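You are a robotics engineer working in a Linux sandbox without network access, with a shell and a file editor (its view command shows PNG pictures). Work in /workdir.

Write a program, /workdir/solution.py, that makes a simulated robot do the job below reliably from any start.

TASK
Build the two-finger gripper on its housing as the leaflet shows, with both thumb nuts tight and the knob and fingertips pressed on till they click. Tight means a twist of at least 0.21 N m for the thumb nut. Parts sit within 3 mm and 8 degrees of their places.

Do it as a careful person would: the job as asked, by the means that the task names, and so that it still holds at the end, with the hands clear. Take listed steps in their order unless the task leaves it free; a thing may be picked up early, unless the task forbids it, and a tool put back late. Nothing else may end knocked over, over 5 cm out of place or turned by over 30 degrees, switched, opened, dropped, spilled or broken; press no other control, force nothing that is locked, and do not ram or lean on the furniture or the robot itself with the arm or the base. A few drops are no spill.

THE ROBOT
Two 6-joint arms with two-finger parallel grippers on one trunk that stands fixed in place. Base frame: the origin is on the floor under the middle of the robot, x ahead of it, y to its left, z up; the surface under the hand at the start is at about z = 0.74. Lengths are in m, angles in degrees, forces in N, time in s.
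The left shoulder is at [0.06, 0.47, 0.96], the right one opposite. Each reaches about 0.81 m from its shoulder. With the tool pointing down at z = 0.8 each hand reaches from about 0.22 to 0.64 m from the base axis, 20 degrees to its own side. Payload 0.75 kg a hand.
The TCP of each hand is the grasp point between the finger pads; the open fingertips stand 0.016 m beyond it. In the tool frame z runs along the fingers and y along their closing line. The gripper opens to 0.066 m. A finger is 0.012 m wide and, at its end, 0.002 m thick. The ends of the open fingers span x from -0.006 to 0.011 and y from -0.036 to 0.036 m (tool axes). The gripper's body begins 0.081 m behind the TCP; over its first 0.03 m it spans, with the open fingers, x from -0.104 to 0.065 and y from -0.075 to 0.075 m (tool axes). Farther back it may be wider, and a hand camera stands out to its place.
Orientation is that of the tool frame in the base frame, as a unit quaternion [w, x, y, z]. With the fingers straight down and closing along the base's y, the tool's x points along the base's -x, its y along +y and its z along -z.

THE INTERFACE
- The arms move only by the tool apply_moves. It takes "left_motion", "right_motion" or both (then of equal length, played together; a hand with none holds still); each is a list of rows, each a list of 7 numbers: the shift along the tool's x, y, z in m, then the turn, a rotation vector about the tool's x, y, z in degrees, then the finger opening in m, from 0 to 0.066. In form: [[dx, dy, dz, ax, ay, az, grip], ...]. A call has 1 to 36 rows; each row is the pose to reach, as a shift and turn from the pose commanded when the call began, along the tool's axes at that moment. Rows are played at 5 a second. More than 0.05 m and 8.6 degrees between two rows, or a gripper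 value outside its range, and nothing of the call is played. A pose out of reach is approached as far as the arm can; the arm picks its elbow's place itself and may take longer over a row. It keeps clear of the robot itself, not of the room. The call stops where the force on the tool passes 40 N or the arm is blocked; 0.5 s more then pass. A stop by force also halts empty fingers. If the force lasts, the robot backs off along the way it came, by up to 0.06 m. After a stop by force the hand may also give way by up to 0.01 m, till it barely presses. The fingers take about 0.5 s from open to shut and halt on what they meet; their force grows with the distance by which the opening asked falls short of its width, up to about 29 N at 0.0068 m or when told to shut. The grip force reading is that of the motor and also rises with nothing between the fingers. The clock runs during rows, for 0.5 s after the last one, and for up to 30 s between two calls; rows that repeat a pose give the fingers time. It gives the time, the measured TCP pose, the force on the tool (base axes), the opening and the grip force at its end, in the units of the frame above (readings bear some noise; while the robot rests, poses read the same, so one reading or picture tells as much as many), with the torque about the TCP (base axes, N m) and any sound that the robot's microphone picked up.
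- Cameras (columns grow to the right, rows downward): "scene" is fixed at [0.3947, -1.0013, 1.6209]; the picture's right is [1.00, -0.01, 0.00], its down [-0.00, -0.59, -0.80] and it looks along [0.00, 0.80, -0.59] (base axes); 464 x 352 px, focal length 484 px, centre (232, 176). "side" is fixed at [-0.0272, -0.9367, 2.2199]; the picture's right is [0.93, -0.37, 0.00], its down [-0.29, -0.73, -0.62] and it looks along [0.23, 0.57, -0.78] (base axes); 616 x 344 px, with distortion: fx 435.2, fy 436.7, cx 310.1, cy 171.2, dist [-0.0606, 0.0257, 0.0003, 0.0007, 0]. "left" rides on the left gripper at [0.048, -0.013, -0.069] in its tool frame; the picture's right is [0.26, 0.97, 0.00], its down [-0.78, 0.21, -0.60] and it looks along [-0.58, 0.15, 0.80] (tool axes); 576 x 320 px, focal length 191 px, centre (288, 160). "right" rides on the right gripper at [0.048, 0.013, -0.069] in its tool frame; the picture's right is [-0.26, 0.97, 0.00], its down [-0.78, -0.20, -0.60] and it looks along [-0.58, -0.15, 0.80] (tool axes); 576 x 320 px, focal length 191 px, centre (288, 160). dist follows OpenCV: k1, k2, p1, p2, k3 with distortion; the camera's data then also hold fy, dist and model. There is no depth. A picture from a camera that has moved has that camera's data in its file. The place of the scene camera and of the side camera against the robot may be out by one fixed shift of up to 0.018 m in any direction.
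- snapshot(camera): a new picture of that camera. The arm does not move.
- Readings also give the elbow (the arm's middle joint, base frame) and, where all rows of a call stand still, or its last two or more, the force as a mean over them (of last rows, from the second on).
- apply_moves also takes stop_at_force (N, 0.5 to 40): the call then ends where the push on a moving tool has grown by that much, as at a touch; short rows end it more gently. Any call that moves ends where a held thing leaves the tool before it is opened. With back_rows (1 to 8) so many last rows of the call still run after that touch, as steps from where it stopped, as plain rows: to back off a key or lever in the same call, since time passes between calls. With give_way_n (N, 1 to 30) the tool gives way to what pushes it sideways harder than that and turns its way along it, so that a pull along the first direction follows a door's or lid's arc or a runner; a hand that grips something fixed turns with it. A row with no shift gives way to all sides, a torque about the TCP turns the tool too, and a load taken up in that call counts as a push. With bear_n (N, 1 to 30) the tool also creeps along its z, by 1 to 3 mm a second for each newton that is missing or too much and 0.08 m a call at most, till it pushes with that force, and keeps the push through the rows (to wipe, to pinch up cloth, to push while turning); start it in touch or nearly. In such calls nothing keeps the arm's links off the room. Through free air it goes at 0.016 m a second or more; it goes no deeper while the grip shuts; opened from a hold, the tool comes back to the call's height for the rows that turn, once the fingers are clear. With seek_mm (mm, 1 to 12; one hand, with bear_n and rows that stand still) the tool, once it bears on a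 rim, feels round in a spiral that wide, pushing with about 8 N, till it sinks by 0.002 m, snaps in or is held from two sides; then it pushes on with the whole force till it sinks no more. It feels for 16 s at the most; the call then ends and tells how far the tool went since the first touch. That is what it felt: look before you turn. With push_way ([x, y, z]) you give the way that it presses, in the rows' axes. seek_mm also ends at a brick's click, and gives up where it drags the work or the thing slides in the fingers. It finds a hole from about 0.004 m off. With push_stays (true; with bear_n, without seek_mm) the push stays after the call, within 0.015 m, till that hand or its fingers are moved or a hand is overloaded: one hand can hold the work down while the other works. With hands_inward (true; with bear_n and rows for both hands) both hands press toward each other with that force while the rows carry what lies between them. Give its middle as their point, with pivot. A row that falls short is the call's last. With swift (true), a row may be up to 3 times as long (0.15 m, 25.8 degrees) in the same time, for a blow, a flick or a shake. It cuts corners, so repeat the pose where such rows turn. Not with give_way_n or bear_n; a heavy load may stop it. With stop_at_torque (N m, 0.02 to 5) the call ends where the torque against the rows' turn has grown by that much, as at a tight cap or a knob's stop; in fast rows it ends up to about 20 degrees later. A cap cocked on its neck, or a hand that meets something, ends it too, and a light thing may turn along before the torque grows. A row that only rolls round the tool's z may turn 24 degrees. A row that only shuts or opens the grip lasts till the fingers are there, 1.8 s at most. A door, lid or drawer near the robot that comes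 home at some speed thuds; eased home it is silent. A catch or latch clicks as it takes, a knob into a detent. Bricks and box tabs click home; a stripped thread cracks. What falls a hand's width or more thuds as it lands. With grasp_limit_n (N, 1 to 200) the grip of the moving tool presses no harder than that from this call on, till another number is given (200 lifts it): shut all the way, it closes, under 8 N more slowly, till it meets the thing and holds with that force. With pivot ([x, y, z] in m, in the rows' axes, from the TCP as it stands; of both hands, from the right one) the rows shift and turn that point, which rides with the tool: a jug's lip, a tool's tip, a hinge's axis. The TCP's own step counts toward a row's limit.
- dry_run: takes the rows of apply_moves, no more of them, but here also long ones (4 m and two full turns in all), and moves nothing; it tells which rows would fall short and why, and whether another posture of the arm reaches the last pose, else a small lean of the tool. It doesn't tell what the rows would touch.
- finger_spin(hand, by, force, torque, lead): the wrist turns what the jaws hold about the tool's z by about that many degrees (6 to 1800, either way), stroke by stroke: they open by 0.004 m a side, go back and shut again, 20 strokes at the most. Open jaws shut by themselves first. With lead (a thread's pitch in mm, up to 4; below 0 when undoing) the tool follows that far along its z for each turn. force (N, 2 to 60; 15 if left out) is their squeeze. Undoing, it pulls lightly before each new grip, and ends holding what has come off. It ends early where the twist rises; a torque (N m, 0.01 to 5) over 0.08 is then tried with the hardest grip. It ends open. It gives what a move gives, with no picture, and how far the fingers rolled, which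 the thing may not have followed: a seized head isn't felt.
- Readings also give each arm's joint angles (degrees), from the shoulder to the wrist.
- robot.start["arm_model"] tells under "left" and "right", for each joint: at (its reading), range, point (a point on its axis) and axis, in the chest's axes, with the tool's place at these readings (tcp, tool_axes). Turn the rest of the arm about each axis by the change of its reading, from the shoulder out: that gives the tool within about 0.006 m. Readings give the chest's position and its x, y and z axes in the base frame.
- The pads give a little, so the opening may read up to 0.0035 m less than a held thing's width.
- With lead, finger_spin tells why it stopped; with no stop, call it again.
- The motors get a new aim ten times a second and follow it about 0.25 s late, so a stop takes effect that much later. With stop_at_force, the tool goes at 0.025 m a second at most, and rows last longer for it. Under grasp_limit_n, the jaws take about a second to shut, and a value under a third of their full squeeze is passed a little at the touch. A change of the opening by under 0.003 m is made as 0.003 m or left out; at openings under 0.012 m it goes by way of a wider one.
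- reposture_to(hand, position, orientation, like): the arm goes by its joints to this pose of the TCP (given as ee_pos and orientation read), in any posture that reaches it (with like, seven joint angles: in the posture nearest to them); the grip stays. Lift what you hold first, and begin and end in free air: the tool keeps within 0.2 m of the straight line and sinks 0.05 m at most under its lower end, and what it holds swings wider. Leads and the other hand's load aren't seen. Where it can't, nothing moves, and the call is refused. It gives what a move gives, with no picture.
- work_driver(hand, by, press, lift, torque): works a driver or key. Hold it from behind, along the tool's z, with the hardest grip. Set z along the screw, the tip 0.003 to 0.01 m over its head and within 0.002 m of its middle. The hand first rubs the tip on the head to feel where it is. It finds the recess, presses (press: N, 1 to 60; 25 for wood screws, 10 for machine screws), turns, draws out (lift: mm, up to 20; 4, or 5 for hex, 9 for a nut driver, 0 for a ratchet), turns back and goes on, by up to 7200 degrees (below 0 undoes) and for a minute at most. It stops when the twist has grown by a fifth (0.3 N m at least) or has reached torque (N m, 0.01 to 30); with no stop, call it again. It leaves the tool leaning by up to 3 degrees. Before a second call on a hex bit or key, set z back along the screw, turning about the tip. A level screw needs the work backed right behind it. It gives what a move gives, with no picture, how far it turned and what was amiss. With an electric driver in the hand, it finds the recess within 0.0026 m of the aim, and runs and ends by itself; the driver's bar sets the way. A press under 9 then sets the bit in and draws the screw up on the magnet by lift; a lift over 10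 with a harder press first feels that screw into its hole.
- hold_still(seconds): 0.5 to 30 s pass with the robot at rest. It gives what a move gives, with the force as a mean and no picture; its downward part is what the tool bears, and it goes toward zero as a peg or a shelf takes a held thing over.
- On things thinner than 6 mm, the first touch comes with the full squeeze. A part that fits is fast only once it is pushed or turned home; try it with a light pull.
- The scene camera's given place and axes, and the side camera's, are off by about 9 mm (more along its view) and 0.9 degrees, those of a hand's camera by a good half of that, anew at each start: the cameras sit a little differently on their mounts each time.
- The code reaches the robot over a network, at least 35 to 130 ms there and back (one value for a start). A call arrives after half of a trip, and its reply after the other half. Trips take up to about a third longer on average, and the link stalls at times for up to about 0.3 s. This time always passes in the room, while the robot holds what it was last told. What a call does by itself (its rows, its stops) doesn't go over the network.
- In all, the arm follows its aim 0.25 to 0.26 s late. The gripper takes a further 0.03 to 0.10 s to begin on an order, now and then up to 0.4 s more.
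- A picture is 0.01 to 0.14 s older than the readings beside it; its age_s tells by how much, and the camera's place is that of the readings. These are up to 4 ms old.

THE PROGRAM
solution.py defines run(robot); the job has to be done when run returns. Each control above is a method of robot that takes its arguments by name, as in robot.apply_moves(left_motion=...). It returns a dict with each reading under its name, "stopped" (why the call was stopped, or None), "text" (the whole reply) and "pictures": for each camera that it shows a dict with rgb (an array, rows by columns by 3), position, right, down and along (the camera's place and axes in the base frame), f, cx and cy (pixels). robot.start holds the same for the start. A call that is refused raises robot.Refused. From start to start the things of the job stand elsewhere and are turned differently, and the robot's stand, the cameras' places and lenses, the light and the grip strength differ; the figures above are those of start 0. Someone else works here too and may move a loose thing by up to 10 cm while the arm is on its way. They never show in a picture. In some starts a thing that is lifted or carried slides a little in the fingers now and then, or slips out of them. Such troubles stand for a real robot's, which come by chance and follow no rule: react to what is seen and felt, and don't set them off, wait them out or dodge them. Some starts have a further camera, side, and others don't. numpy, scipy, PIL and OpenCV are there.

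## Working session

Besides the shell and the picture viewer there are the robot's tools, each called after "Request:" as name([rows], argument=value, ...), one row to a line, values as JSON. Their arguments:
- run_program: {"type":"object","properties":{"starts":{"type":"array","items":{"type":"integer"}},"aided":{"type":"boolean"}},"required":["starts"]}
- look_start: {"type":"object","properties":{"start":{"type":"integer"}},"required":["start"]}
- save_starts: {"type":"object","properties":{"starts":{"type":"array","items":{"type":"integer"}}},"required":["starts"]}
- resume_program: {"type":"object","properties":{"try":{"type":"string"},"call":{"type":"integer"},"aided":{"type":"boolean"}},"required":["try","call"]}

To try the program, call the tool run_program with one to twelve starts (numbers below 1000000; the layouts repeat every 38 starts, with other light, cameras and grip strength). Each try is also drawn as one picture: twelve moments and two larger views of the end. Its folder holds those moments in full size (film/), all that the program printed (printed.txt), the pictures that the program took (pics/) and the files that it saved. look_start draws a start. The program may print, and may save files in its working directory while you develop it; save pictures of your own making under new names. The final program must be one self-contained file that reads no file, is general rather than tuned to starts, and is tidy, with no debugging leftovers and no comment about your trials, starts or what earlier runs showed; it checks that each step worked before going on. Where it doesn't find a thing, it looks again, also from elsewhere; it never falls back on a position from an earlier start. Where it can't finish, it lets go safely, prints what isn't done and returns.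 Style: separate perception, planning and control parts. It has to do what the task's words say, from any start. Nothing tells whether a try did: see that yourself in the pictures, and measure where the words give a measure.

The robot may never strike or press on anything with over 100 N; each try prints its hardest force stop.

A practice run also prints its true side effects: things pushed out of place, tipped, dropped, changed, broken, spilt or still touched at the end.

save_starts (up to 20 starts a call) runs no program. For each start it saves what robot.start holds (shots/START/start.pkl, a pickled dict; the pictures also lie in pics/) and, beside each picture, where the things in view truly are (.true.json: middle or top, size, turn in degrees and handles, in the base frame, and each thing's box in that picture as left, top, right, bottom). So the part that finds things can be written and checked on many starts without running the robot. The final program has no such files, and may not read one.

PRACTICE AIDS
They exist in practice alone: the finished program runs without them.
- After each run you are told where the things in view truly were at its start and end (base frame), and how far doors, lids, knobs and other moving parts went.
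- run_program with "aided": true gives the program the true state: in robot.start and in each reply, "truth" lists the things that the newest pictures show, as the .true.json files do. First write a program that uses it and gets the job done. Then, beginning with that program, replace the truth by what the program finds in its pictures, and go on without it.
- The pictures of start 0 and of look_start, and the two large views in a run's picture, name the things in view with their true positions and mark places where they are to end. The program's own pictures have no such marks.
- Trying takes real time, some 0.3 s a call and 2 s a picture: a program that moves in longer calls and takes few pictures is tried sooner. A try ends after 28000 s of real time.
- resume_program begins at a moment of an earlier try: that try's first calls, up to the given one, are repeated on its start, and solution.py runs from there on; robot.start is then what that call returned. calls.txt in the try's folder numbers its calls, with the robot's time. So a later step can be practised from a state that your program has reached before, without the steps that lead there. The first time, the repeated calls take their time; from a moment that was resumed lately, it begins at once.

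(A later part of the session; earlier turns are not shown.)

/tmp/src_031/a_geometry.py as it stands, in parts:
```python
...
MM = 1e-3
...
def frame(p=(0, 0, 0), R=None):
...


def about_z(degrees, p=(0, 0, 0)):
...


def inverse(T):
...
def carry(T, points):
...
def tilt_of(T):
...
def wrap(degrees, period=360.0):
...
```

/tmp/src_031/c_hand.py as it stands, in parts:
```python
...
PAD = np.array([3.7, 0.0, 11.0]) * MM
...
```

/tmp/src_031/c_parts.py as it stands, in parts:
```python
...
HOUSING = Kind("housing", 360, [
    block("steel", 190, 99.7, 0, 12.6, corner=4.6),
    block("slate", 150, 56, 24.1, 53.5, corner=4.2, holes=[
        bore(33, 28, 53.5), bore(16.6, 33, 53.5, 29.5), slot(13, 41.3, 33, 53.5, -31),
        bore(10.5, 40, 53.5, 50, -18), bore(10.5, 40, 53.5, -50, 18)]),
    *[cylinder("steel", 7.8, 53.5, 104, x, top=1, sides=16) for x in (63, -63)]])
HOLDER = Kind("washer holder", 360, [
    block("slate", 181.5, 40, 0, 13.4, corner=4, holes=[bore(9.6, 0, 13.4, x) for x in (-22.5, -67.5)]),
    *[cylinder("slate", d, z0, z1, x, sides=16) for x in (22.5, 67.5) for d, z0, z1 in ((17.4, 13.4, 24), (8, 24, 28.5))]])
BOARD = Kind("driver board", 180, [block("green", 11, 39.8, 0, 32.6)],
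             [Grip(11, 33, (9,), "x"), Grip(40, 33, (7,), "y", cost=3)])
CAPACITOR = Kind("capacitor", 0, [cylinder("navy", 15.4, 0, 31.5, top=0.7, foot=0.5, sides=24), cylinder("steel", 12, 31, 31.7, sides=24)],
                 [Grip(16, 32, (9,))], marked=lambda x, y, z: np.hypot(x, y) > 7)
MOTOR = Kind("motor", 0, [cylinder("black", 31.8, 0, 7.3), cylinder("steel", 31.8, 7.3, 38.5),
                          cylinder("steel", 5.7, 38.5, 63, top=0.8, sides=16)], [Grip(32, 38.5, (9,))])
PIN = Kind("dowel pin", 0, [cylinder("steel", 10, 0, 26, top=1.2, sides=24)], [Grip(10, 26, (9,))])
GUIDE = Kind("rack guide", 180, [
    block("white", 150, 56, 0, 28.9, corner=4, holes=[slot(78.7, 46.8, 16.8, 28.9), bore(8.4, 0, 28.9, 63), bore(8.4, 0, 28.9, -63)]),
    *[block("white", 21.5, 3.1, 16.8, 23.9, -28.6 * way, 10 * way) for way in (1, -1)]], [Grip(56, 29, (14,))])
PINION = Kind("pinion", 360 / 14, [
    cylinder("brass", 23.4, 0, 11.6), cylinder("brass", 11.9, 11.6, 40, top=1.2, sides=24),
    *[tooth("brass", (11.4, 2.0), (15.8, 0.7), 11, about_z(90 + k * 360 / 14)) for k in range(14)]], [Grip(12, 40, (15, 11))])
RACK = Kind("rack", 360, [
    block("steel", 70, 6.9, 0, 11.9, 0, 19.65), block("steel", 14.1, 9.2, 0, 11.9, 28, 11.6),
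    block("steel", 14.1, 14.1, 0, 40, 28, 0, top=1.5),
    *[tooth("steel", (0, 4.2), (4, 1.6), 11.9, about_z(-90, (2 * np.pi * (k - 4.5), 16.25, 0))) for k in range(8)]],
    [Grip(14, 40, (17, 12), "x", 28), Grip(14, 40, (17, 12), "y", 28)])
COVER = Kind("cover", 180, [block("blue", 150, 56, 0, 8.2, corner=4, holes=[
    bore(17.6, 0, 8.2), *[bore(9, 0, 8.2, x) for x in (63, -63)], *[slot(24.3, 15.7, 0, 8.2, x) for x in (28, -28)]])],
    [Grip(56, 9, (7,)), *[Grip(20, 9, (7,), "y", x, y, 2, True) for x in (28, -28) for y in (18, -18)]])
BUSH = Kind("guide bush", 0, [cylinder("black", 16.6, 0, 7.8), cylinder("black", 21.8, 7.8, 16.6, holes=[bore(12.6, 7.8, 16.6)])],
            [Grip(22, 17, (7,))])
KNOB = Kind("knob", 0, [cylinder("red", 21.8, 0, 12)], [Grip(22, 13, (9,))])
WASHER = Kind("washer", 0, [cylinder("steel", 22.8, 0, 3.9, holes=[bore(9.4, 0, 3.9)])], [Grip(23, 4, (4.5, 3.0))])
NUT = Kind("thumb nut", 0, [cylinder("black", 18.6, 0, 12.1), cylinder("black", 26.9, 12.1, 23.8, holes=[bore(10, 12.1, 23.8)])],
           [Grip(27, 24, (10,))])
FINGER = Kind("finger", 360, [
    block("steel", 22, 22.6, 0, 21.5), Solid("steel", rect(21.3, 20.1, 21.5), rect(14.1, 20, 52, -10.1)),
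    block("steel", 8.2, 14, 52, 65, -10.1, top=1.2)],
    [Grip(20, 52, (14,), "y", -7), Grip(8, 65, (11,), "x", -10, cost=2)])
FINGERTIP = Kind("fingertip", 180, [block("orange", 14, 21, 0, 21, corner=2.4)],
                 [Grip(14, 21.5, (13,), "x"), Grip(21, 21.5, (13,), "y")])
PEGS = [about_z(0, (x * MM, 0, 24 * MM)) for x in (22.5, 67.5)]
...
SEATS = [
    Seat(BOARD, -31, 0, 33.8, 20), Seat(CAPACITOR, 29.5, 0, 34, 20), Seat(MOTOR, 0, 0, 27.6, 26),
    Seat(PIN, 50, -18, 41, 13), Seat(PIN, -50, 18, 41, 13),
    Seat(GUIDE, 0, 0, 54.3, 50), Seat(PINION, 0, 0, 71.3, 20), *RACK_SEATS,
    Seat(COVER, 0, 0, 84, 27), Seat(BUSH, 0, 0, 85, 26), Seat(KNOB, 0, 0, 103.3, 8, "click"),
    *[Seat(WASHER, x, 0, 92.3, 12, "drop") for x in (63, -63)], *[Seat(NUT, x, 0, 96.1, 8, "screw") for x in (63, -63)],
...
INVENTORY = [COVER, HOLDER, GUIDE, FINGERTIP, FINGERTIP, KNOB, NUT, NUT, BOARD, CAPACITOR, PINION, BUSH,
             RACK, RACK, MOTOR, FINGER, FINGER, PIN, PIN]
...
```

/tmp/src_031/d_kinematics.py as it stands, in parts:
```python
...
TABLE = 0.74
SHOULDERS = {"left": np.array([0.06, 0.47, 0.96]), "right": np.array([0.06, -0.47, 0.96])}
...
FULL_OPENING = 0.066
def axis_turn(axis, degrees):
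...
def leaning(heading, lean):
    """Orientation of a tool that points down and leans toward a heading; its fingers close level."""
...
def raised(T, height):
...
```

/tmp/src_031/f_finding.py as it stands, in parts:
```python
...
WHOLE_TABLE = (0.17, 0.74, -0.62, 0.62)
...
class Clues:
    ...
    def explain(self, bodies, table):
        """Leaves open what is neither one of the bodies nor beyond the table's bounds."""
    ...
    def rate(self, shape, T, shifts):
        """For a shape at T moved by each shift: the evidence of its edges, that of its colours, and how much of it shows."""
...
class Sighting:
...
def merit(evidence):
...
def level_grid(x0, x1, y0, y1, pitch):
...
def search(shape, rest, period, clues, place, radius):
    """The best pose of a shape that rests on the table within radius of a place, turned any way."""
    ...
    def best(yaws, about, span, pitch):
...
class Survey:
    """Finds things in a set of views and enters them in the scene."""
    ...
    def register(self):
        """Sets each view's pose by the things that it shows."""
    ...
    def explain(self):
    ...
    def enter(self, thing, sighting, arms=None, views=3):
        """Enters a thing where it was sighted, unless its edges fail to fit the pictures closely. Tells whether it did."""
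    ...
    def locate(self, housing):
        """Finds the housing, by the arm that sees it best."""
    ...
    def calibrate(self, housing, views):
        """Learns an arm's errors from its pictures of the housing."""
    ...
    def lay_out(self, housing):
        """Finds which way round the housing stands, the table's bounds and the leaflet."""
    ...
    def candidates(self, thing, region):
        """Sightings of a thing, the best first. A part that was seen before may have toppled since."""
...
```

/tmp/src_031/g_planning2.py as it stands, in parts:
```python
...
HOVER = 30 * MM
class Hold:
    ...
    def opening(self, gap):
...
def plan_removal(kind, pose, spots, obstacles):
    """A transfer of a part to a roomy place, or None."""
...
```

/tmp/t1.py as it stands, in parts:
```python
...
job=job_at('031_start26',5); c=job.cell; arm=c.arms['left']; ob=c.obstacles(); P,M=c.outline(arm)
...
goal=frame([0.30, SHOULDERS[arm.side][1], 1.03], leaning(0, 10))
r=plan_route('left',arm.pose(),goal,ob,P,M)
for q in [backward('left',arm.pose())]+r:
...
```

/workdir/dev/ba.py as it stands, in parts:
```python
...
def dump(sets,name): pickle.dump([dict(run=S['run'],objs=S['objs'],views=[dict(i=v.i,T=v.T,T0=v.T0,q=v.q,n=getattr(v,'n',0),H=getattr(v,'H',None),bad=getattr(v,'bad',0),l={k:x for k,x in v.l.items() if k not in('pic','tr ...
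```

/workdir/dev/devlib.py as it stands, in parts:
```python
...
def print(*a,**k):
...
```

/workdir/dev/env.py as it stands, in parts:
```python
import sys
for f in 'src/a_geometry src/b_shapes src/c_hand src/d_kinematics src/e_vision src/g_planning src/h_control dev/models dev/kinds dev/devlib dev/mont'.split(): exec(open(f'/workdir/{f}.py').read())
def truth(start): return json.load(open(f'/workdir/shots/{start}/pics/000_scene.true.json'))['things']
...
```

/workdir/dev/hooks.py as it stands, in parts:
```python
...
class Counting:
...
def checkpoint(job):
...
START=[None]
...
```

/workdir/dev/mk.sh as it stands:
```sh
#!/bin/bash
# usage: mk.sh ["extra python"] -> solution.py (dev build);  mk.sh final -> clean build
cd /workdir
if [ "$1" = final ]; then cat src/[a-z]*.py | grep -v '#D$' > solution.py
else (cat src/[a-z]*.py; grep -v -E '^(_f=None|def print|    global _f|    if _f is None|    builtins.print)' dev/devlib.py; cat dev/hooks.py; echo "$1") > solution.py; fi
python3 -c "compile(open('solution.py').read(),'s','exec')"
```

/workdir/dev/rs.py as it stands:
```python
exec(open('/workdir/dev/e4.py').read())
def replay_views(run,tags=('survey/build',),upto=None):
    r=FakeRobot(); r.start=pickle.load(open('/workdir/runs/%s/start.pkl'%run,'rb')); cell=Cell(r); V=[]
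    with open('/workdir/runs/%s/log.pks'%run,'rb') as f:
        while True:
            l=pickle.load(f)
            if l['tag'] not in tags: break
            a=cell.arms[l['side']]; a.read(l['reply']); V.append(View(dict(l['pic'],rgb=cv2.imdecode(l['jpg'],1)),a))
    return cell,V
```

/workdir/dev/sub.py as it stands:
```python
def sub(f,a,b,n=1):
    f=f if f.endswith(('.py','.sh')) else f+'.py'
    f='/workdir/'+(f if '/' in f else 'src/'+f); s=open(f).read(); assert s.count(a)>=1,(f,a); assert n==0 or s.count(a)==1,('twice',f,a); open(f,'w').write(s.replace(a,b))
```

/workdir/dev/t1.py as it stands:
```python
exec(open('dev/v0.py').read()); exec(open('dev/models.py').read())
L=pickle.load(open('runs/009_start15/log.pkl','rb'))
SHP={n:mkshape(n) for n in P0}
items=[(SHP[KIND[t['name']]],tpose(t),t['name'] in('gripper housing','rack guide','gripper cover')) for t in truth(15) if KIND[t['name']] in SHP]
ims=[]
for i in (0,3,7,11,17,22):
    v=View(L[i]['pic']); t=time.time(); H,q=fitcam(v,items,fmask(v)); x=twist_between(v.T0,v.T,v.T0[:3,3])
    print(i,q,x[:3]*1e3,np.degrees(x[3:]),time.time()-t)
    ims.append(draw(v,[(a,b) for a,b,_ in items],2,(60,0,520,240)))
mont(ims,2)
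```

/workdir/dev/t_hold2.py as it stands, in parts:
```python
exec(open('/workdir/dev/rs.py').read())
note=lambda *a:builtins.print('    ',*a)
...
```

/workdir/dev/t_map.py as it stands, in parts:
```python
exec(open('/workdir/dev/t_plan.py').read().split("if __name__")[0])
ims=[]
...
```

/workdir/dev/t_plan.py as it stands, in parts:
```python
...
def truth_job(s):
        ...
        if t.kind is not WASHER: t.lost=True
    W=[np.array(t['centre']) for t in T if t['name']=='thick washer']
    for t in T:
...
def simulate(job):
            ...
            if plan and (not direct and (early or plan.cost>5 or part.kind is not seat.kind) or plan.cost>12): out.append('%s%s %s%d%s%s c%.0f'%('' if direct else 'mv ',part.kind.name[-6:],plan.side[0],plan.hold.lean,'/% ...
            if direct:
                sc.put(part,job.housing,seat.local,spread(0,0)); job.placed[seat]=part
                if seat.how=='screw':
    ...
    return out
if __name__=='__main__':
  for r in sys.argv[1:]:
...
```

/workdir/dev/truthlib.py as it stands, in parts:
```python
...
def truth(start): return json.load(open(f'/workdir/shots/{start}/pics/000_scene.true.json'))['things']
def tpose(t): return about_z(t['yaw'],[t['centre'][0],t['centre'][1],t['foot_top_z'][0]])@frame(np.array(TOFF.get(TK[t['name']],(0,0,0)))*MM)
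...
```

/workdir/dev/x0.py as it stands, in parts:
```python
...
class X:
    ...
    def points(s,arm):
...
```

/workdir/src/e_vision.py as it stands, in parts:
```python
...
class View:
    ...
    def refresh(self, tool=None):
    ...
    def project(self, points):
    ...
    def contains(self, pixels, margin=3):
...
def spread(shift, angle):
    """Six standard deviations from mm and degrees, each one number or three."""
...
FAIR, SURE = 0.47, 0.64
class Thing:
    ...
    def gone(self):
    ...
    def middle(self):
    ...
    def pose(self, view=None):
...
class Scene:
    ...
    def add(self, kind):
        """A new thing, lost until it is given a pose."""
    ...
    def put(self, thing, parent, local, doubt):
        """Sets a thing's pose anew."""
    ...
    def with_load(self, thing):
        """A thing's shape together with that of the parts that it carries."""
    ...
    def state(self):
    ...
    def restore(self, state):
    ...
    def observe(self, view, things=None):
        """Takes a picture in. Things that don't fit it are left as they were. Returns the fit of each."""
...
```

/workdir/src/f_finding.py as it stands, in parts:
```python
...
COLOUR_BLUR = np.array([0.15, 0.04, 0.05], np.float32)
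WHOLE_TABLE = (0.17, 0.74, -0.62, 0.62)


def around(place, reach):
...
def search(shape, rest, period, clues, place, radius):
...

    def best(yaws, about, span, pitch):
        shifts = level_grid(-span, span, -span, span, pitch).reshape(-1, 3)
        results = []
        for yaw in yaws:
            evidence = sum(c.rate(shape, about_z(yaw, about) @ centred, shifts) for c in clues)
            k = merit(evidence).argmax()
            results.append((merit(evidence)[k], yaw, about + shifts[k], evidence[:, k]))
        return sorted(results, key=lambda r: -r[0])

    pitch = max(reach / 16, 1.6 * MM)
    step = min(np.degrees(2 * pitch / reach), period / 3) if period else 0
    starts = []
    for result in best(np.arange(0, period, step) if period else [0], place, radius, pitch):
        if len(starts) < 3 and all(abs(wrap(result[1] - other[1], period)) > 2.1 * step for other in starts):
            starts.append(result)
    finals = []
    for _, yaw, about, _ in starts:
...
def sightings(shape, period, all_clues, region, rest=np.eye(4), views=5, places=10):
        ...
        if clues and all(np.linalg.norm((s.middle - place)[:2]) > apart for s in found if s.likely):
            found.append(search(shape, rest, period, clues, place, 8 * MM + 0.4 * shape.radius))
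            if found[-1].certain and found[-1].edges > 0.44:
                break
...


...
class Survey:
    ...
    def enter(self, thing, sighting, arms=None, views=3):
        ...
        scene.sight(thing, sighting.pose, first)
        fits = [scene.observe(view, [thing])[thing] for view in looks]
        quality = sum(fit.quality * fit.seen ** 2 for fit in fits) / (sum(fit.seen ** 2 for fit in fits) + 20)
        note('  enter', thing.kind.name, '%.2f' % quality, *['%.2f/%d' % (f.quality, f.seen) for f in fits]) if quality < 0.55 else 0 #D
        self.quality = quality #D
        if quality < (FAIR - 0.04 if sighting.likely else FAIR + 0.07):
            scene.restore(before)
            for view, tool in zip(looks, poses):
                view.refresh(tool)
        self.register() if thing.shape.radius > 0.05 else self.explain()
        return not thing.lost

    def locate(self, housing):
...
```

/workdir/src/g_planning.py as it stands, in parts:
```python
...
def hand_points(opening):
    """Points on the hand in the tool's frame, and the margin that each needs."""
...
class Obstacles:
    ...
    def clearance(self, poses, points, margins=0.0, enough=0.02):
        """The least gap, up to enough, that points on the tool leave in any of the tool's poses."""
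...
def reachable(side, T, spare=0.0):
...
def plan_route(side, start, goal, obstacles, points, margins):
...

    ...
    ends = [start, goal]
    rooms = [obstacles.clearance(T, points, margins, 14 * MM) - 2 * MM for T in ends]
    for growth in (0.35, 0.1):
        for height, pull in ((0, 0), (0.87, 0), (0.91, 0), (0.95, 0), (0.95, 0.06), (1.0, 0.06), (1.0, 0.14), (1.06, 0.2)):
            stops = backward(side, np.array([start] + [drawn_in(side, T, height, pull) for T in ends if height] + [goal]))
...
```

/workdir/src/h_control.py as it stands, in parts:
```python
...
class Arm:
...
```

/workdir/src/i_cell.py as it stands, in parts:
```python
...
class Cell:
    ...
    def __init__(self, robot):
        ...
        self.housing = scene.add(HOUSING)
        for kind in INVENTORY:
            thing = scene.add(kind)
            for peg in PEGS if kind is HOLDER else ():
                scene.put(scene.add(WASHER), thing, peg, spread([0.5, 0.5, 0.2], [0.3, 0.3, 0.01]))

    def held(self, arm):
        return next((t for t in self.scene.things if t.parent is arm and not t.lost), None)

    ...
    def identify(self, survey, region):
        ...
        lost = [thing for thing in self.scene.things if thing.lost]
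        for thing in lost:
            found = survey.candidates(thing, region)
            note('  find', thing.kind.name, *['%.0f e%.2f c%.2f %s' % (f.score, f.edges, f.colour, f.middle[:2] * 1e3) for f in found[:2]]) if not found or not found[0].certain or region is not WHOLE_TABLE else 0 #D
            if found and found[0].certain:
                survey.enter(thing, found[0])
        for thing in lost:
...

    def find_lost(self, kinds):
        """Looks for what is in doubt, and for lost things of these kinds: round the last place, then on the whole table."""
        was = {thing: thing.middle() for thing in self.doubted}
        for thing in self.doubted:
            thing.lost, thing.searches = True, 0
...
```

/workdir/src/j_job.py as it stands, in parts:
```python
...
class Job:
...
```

```bash
cd /workdir; cat > /tmp/ed3.py <<'EOF'
exec(open('dev/sub.py').read())
sub('g_planning','''    rooms = [obstacles.clearance(T, points, margins, 14 * MM) - 2 * MM for T in ends]
    for growth in (0.35, 0.1):
''','''    for growth, enough in ((0.35, 14 * MM), (0.1, 4 * MM)):
        rooms = [obstacles.clearance(T, points, margins, enough) - 2 * MM for T in ends]
''')
sub('f_finding','''    def best(yaws, about, span, pitch):
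        shifts = level_grid(-span, span, -span, span, pitch).reshape(-1, 3)
        results = []
        for yaw in yaws:
            evidence = sum(c.rate(shape, about_z(yaw, about) @ centred, shifts) for c in clues)
            k = merit(evidence).argmax()
            results.append((merit(evidence)[k], yaw, about + shifts[k], evidence[:, k]))
        return sorted(results, key=lambda r: -r[0])

    pitch = max(reach / 16, 1.6 * MM)
    step = min(np.degrees(2 * pitch / reach), period / 3) if period else 0
    starts = []
    for result in best(np.arange(0, period, step) if period else [0], place, radius, pitch):
        if len(starts) < 3 and all(abs(wrap(result[1] - other[1], period)) > 2.1 * step for other in starts):
            starts.append(result)
''','''    def best(yaws, about, span, pitch, count=1):
        shifts = level_grid(-span, span, -span, span, pitch).reshape(-1, 3)
        results = []
        for yaw in yaws:
            evidence = sum(c.rate(shape, about_z(yaw, about) @ centred, shifts) for c in clues)
            results += [(merit(evidence[:, k]), yaw, about + shifts[k], evidence[:, k]) for k in np.argsort(-merit(evidence))[:count]]
        return sorted(results, key=lambda r: -r[0])

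    def apart(a, b):
        return abs(wrap(a[1] - b[1], period or 360)) > 2.1 * step or np.linalg.norm(a[2] - b[2]) > 3.1 * pitch

    pitch, large = max(reach / 16, 1.6 * MM), reach > 0.05
    step = min(np.degrees(2 * pitch / reach), period / 3) if period else 0
    starts = []
    for result in best(np.arange(0, period, step) if period else [0], place, radius, pitch, 12 if large else 1):
        if len(starts) < (10 if large else 3) and all(apart(result, other) for other in starts):
            starts.append(result)
''')
sub('f_finding','''            found.append(search(shape, rest, period, clues, place, 8 * MM + 0.4 * shape.radius))
''','''            radius = 8 * MM + 0.4 * shape.radius
            found.append(search(shape, rest, period, clues, place, radius))
            if found[-1].likely and np.abs(found[-1].middle - place)[:2].max() > 0.7 * radius:
                again = search(shape, rest, period, clues, np.r_[found[-1].middle[:2], TABLE], radius)
                found[-1] = max(found[-1], again, key=lambda s: s.score)
''')
sub('f_finding','''        fits = [scene.observe(view, [thing])[thing] for view in looks]
        quality = sum(fit.quality * fit.seen ** 2 for fit in fits) / (sum(fit.seen ** 2 for fit in fits) + 20)
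        note('  enter', thing.kind.name, '%.2f' % quality, *['%.2f/%d' % (f.quality, f.seen) for f in fits]) if quality < 0.55 else 0 #D
        self.quality = quality #D
        if quality < (FAIR - 0.04 if sighting.likely else FAIR + 0.07):
            scene.restore(before)
            for view, tool in zip(looks, poses):
                view.refresh(tool)
        self.register() if thing.shape.radius > 0.05 else self.explain()
        return not thing.lost
''','''        return self.verify(thing, looks, FAIR - 0.04 if sighting.likely else FAIR + 0.07, before, poses)

    def verify(self, thing, looks, least, before, poses):
        """Keeps a thing just entered if its edges fit these views well enough; else goes back to the state and poses before."""
        fits = [self.scene.observe(view, [thing])[thing] for view in looks]
        quality = sum(fit.quality * fit.seen ** 2 for fit in fits) / (sum(fit.seen ** 2 for fit in fits) + 20)
        note('  enter', thing.kind.name, '%.2f' % quality, *['%.2f/%d' % (f.quality, f.seen) for f in fits]) if quality < 0.55 or thing.kind is WASHER else 0 #D
        self.quality = quality #D
        if quality < least:
            self.scene.restore(before)
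            for view, tool in zip(looks, poses):
                view.refresh(tool)
        if thing.shape.radius > 0.05:
            self.register()
        self.explain()
        return not thing.lost

    def find_on_pegs(self, washer, holder):
        """Enters a washer on a free peg of the holder, if the pictures show it there."""
        for peg in PEGS:
            place = carry(holder.pose(), peg[:3, 3])
            if washer.lost and all(t is holder or t.gone() or np.linalg.norm(t.middle() - place) > 0.015 for t in self.scene.things):
                looks = [c.view for c in self.clues if c.view.contains(c.view.project(place), 15)]
                looks = sorted(looks, key=lambda view: np.linalg.norm(view.eye - place))[:4]
                before, poses = self.scene.state(), [view.tool for view in looks]
                self.scene.put(washer, holder, peg, ON_PEG)
                self.verify(washer, looks, FAIR + 0.03, before, poses)
''')
sub('f_finding','''WHOLE_TABLE = (0.17, 0.74, -0.62, 0.62)
''','''WHOLE_TABLE = (0.17, 0.74, -0.62, 0.62)
ON_PEG = spread([0.5, 0.5, 0.2], [0.3, 0.3, 0.01])
''')
sub('i_cell','''        for kind in INVENTORY:
            thing = scene.add(kind)
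            for peg in PEGS if kind is HOLDER else ():
                scene.put(scene.add(WASHER), thing, peg, spread([0.5, 0.5, 0.2], [0.3, 0.3, 0.01]))
''','''        for kind in INVENTORY:
            thing = scene.add(kind)
            if kind is HOLDER:
                self.holder = thing
                for peg in PEGS:
                    scene.put(scene.add(WASHER), thing, peg, ON_PEG)
''')
sub('i_cell','''        for thing in lost:
            found = survey.candidates(thing, region)
''','''        for thing in lost:
            if thing.kind is WASHER and not self.holder.lost:
                survey.find_on_pegs(thing, self.holder)
            found = survey.candidates(thing, region) if thing.lost else []
''')
sub('i_cell','''        was = {thing: thing.middle() for thing in self.doubted}
''','''        self.doubted |= {self.holder for thing in self.doubted if thing.parent is self.holder}
        was = {thing: thing.middle() for thing in self.doubted}
''')
EOF
python3 /tmp/ed3.py; grep -n 'def wrap' -A3 src/a_geometry.py
cat > dev/t_hold.py <<'EOF'
exec(open('/workdir/dev/rs.py').read())
note=lambda *a:None
for run in sys.argv[1:]:
    cell,V=replay_views(run); sv=Survey(cell.scene); n=min(len(V),32)-6; sv.add(V[:n]); sc=cell.scene; H=cell.housing; t0=time.time(); ok=sv.locate(H)
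    for vs in (V[n:n+3],V[n+3:n+6]):
        for v in vs: v.refresh()
        sv.calibrate(H,vs)
    sv.lay_out(H); out=[]
    TR=truth(int(run.split('start')[1])%38)
    for k in (COVER,HOLDER,GUIDE):
        t=[t for t in sc.things if t.kind is k][0]; f=sv.candidates(t,WHOLE_TABLE); sv.enter(t,f[0])
        if k is HOLDER:
            W=np.array([tpose(x)[:2,3] for x in TR if x['name']=='thick washer']); e=np.linalg.norm(carry(t.pose(),np.array([.045,0,0]))[:2]-W.mean(0))
            qs=[]
            for w in [w for w in sc.things if w.kind is WASHER]:
                w.lost=True; sv.explain(); sv.find_on_pegs(w,t); qs.append(sv.quality)
            out.append('W%.2f,%.2f'%tuple(qs))
        else: e=min(np.linalg.norm((t.pose()-tpose(x))[:2,3]) for x in TR if TK.get(x['name']) is k)
        out.append('%s %.0f q%.2f e%.0f'%(k.name[-6:],f[0].score,sv.quality,e*1e3))
    print(run,ok,*out,'%.0fs'%(time.time()-t0))
EOF
(python3 dev/t_hold.py 031_start{38,39,40,41,42,43} 030_start{12,16,17,18} 2>&1 | cut -c1-200) & (python3 dev/t_hold.py 031_start{6,7,25,26,27,46} 030_start{19,20,21,22} 2>&1 | cut -c1-200); wait
```

```text
70:def wrap(degrees, period=360.0):
71-    return (degrees + period / 2) % period - period / 2
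72-
73-
031_start38 True cover 251 q0.80 e3 W0.85,0.85 holder 218 q0.85 e3  guide 186 q0.77 e4 23s
031_start39 True cover 176 q0.80 e1 W0.85,0.85 holder 234 q0.85 e1  guide 218 q0.75 e1 24s
031_start40 True cover 218 q0.80 e3 W0.85,0.84 holder 176 q0.84 e3  guide 173 q0.76 e3 23s
031_start41 True cover 222 q0.81 e4 W0.86,0.85 holder 224 q0.85 e4  guide 134 q0.79 e3 23s
031_start42 True cover 207 q0.80 e3 W0.84,0.84 holder 155 q0.84 e1  guide 146 q0.76 e4 23s
031_start43 True cover 202 q0.80 e1 W0.85,0.85 holder 195 q0.85 e2  guide 178 q0.79 e1 23s
030_start12 True cover 198 q0.80 e2 W0.85,0.83 holder 176 q0.83 e2  guide 187 q0.76 e1 24s
030_start16 True cover 230 q0.81 e3 W0.85,0.85 holder 207 q0.85 e3  guide 169 q0.77 e4 24s
030_start17 True cover 245 q0.79 e1 W0.83,0.85 holder 161 q0.85 e1  guide 188 q0.76 e1 22s
030_start18 True cover 217 q0.80 e6 W0.84,0.85 holder 193 q0.85 e2  guide 126 q0.75 e5 21s
031_start6 True cover 226 q0.80 e6 W0.85,0.85 holder 179 q0.85 e3  guide 202 q0.77 e4 23s
031_start7 True cover 162 q0.80 e11 W0.85,0.85 holder 203 q0.85 e6  guide 131 q0.78 e10 25s
031_start25 True cover 224 q0.80 e4 W0.85,0.85 holder 180 q0.85 e3  guide 114 q0.74 e5 26s
031_start26 True cover 232 q0.79 e13 W0.80,0.80 holder 185 q0.80 e8  guide 161 q0.76 e14 24s
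031_start27 True cover 202 q0.81 e4 W0.85,0.85 holder 213 q0.85 e5  guide 156 q0.75 e4 23s
031_start46 True cover 253 q0.80 e7 W0.84,0.82 holder 187 q0.82 e5  guide 173 q0.75 e7 22s
030_start19 True cover 159 q0.78 e6 W0.85,0.85 holder 187 q0.85 e6  guide 191 q0.76 e6 24s
030_start20 True cover 205 q0.78 e5 W0.81,0.79 holder 190 q0.79 e5  guide 174 q0.76 e5 23s
030_start21 True cover 142 q0.80 e7 W0.85,0.85 holder 155 q0.85 e4  guide 175 q0.77 e7 24s
030_start22 True cover 235 q0.80 e9 W0.85,0.85 holder 152 q0.85 e11  guide 180 q0.77 e9 24s
```

```bash
cd /workdir; grep -H '  enter' runs/03[01]*/log.txt | grep -v start38 | sed 's#runs/##; s#/log.txt:##' | cut -c1-110; grep -h 'REFOUND' runs/03[01]*/log.txt | tr -s ' ' | cut -c9-60 | paste - - - | cut -c1-200
```

```text
030_start6  enter finger 0.29 0.27/146 0.21/151 0.57/40 0.54/46 0.41/69 0.37/69
030_start6  enter finger 0.24 0.25/147 0.25/133 0.17/160 0.54/45 0.47/64
030_start6  enter finger 0.28 0.24/155 0.27/179 0.26/141 0.37/84 0.29/144 0.37/94
030_start6  enter finger 0.26 0.18/157 0.25/133 0.27/162 0.55/45 0.38/68 0.37/67
030_start6  enter finger 0.33 0.23/108 0.44/137 0.24/114 0.51/60 0.28/74
030_start6  enter finger 0.36 0.46/155 0.28/150 0.29/88
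030_start6  enter finger 0.36 0.50/51 0.38/164 0.32/150
031_start25  enter rack 0.37 0.39/256 0.31/282 0.38/257 0.39/166 0.43/39 0.40/215
031_start42  enter finger 0.31 0.23/177 0.38/158 0.34/135 0.30/164 0.62/20 0.37/95
housing False [1.34 6.13 0.01]	housing False [-0.01 -0.05 0. ]	fingertip False [-0.04 -0.39 0. ]
finger False [ 0.02 -0.78 0.01]	capacitor False [77.78 38.86 0. ]	housing False [ 0.1 -0.17 -0.01]
rack guide False [54.15 45.5 -0.01]	washer holder False [ -4.82 -52.66 0.01]	washer False [-62.51 22.7 -23.99]
washer False [ 20.78 -18.72 -14.41]	washer False [65.24 47.44 9.49]	housing False [ 11.62 -15.99 0.02]
guide bush False [-1.62 94.45 -0. ]	capacitor False [75.15 41.59 -0.01]	thumb nut False [-20.96 -66.16 0. ]
rack guide False [30.69 46.41 -0.01]		
```

```bash
cd /workdir; python3 - <<'EOF'
exec(open('dev/sub.py').read())
sub('f_finding','''FAIR - 0.04 if sighting.likely else FAIR + 0.07, before, poses)''','''FAIR + 0.06 - 0.04 * thing.searches * sighting.likely, before, poses)''')
EOF
cat > dev/t_route.py <<'EOF'
src=open('/workdir/dev/t_plan.py').read().split("if __name__")[0].replace("            if direct:\n","            if plan: routes(job,seat,part,plan,direct,out)\n            if direct:\n")
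exec(src)
ST=[]
def routes(job,seat,part,plan,direct,out):
    c=job.cell; side=plan.side; park=frame([0.30,SHOULDERS[side][1],1.03],leaning(0,10)); h=plan.hold
    A=raised(plan.start@h.local,HOVER); P,M=hand_points(h.opening(8*MM)); P2,M2=hand_points(h.width); load=carry(inverse(h.local),part.shape.points[::7])
    clear=max(seat.entry+16*MM,job.scene.with_load(job.housing).high[2]+10*MM-seat.local[2,3])-seat.release
    B=drawn_in(side,raised(plan.goal@h.local,clear if direct else HOVER),0,0); C=drawn_in(side,raised(plan.goal@h.local,HOVER),0,0)
    for nm,a,b,ob,p,m in (('in',park,A,c.obstacles(),P,M),('carry',drawn_in(side,A,0,0),B,c.obstacles([part]),np.vstack([P2,load]),np.r_[M2,np.zeros(len(load))]),('out',C,park,c.obstacles([part],[(part.shape,plan.goal)]),*hand_points(h.opening(4.5*MM)))):
        t0=time.time(); r=plan_route(side,a,b,ob,p,m); ST.append((time.time()-t0,len(r or [])))
        if r is None: out.append('NOROUTE %s %s'%(nm,part.kind.name))
for r in sys.argv[1:]:
    ST.clear(); o=simulate(truth_job(int(r))); s=np.array(ST); print(r,[x for x in o if 'NO' in x or 'DEAD' in x],'t %.2f max %.2f rows %.1f'%(s[:,0].mean(),s[:,0].max(),s[:,1].mean()))
EOF
(python3 dev/t_route.py 0 1 2 3 4 5 6 7 8 9 10 11 12 13 2>&1 | cut -c1-200) & (python3 dev/t_route.py 14 15 16 17 18 19 20 21 22 23 24 25 26 27 2>&1 | cut -c1-200); wait; sed -i 's/^r=plan_route/r=plan_route/' /tmp/t1.py; python3 /tmp/t1.py | head -12
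```

```text
0 [] t 0.02 max 0.06 rows 14.7
1 [] t 0.03 max 0.14 rows 15.6
2 [] t 0.03 max 0.13 rows 15.3
3 [] t 0.03 max 0.11 rows 15.7
4 [] t 0.03 max 0.08 rows 15.5
5 [] t 0.03 max 0.11 rows 15.7
6 [] t 0.02 max 0.11 rows 15.6
7 [] t 0.03 max 0.18 rows 15.8
8 [] t 0.03 max 0.11 rows 16.1
9 [] t 0.03 max 0.08 rows 15.7
10 [] t 0.03 max 0.11 rows 15.6
11 [] t 0.03 max 0.14 rows 16.1
12 [] t 0.02 max 0.09 rows 14.9
13 [] t 0.03 max 0.08 rows 15.2
14 [] t 0.03 max 0.13 rows 15.6
15 [] t 0.03 max 0.18 rows 15.6
16 [] t 0.03 max 0.09 rows 15.6
17 [] t 0.02 max 0.09 rows 14.9
18 [] t 0.03 max 0.13 rows 15.2
19 [] t 0.03 max 0.14 rows 15.8
20 [] t 0.03 max 0.19 rows 16.0
21 [] t 0.03 max 0.10 rows 15.3
22 [] t 0.03 max 0.09 rows 15.8
23 [] t 0.03 max 0.15 rows 15.6
24 [] t 0.02 max 0.12 rows 15.1
25 [] t 0.03 max 0.11 rows 15.2
26 [] t 0.03 max 0.24 rows 15.4
27 [] t 0.03 max 0.13 rows 14.9
[ 0.5  -0.01  0.83] [-46.72  58.49  41.44  -2.4   56.05  -3.7 ] [-0.39 -0.29  0.82  2.78  2.95 -0.05] True
[-47.  58.  42.   0.  59.  -4.] [504.35  -6.66 825.73] -2.1 H -2.1
[-47.  57.  40.   0.  62.  -4.] [504.71  -7.04 847.82] 5.2 H 5.2
[-47.  56.  38.   0.  65.  -4.] [504.35  -6.66 870.  ] 15.8 H 15.8
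[-47.  56.  38.   0.  65.  -4.] [504.35  -6.66 870.  ] 15.8 H 15.8
[-44.  51.  43.   0.  66.  -4.] [516.59  22.94 891.96] 39.3 H 39.3
[-42.  47.  48.   0.  66.  -3.] [525.69  53.88 912.98] 50.0 H 50.0
[-39.  42.  52.   0.  67.  -3.] [531.57  85.83 932.91] 50.0 H 50.0
[-37.  37.  57.   0.  68.  -3.] [534.19 118.41 951.61] 50.0 H 50.0
[-34.  32.  62.   0.  68.  -3.] [533.56 151.29 968.94] 50.0 H 50.0
[-31.  28.  67.   0.  69.  -3.] [529.71 184.1  984.79] 50.0 H 50.0
[-29.  23.  71.   0.  69.  -2.] [522.74 216.51 999.04] 50.0 H 50.0Traceback (most recent call last):
  File "/tmp/t1.py", line 7, in <module>
    T=forward('left',q); print(q.round(0),T[:3,3]*1e3,'%.1f'%(ob.clearance(T,P,M,.05)*1e3), 'H %.1f'%(Obstacles([(c.scene.with_load(c.housing),c.housing.pose())]).clearance(T,P,M,.05)*1e3))
                         ~~~~~^^^^^^^^^^^^^^^^^^^^^^^^^^^^^^^^^^^^^^^^^^^^^^^^^^^^^^^^^^^^^^^^^^^^^^^^^^^^^^^^^^^^^^^^^^^^^^^^^^^^^^^^^^^^^^^^^^^^^^^^^^^^^^^^^^^^^^^^^^^^^^^^^^^^^^^^^^^^^^^
  File "/workdir/dev/devlib.py", line 7, in print
    builtins.print(*a,**k,file=_f,flush=True)
    ~~~~~~~~~~~~~~^^^^^^^^^^^^^^^^^^^^^^^^^^^
BrokenPipeError: [Errno 32] Broken pipe
Exception ignored on flushing sys.stdout:
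BrokenPipeError: [Errno 32] Broken pipe
```

```bash
cd /workdir; cat > dev/topple.py <<'EOF'
ALLK=[BOARD,PIN,KNOB,RACK,CAPACITOR,FINGERTIP,FINGER,MOTOR,BUSH,PINION,NUT,WASHER]
def run(robot):
    robot=Counting(robot); job=Job(Cell(robot)); cell=job.cell; s=int(os.getcwd().split('start')[-1]); t0=time.time()
    START[0]=dict(robot.start,pictures={k:dict(p,rgb=None) for k,p in robot.start['pictures'].items()}); pickle.dump(START[0],open('start.pkl','wb'))
    cell.survey(); rng=np.random.default_rng(s)
    for n in range(NK):
        kind=KS[(s+n*len(KS)//NK)%len(KS)]; seat=[x for x in SEATS if x.kind is kind][0]; part=[t for t in job.scene.things if t.kind is kind][0]
        note('TEST',kind.name)
        try:
            cell.find_lost((kind,))
            job.plan=plan=plan_removal(kind,part.pose(),job.spots(part),cell.obstacles([part])); arm=take(cell,part,plan)
            spot=plan.goal@inverse(part.local); cell.travel(arm,raised(spot,HOVER))
            opts=[raised(spot,0)@frame(PAD,axis_turn(ax,a))@frame(-PAD) for ax,a in ((1,45),(1,-45),(0,40),(0,-40))]
            opts=[raised(T,TABLE+8*MM-carry(T,cell.outline(arm)[0])[:,2].min()) for T in opts]
            opts=[T for T in opts if reachable(arm.side,T,.005) and reachable(arm.side,raised(T,.03)) and cell.obstacles().clearance(T,*cell.outline(arm))>3*MM]
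            if kind is WASHER: opts=[raised(spot,.02)]
            if not opts: note('RESULT',kind.name,'no tipping pose'); job.put_away(arm,part); continue
            T=opts[rng.integers(len(opts))]; cell.travel(arm,raised(T,.03)); arm.glide(T); P=part.pose()
            arm.set_grip(FULL_OPENING); job.scene.put(part,None,P,spread(1,1)); part.lost=True; cell.rise(arm,.05); checkpoint(job)
            def step(seat):
                cell.find_lost((kind,HOUSING,HOLDER))
                for arm in cell.arms.values():
                    if cell.held(arm): job.put_away(arm,cell.held(arm))
                if part.lost: raise Setback('not found')
                note('  FOUND tilt %.0f'%tilt_of(part.pose()),part.middle()*1e3)
                p,job.plan,direct=job.choose(seat,[part],seat.entry+16*MM)
                note('  PLAN',p.kind.name,job.plan.side,job.plan.hold.lean,direct)
                if tilt_of(part.pose())>30 or kind is WASHER:
                    arm=take(cell,p,job.plan)
                    job.put_away(arm,p) if direct else set_down(cell,arm,p,job.plan.goal)
                    if p is not part: raise Setback('moved other')
            job.persist(step,seat); note('RESULT',kind.name,'ok',part.middle()*1e3,'tilt %.0f'%tilt_of(part.pose()))
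        except Exception as e:
            import traceback; note(traceback.format_exc()[-600:]) if not isinstance(e,Setback) else 0; note('RESULT',kind.name,'FAILED',e); job.withdraw()
    job.withdraw(); note('END real %.0f s'%(time.time()-t0))
EOF
dev/mk.sh "$(cat dev/topple.py; echo 'KS=ALLK; NK=3; LIMIT=2400')"; python3 dev/lint.py | grep undefined
```

```text
(no output)
```

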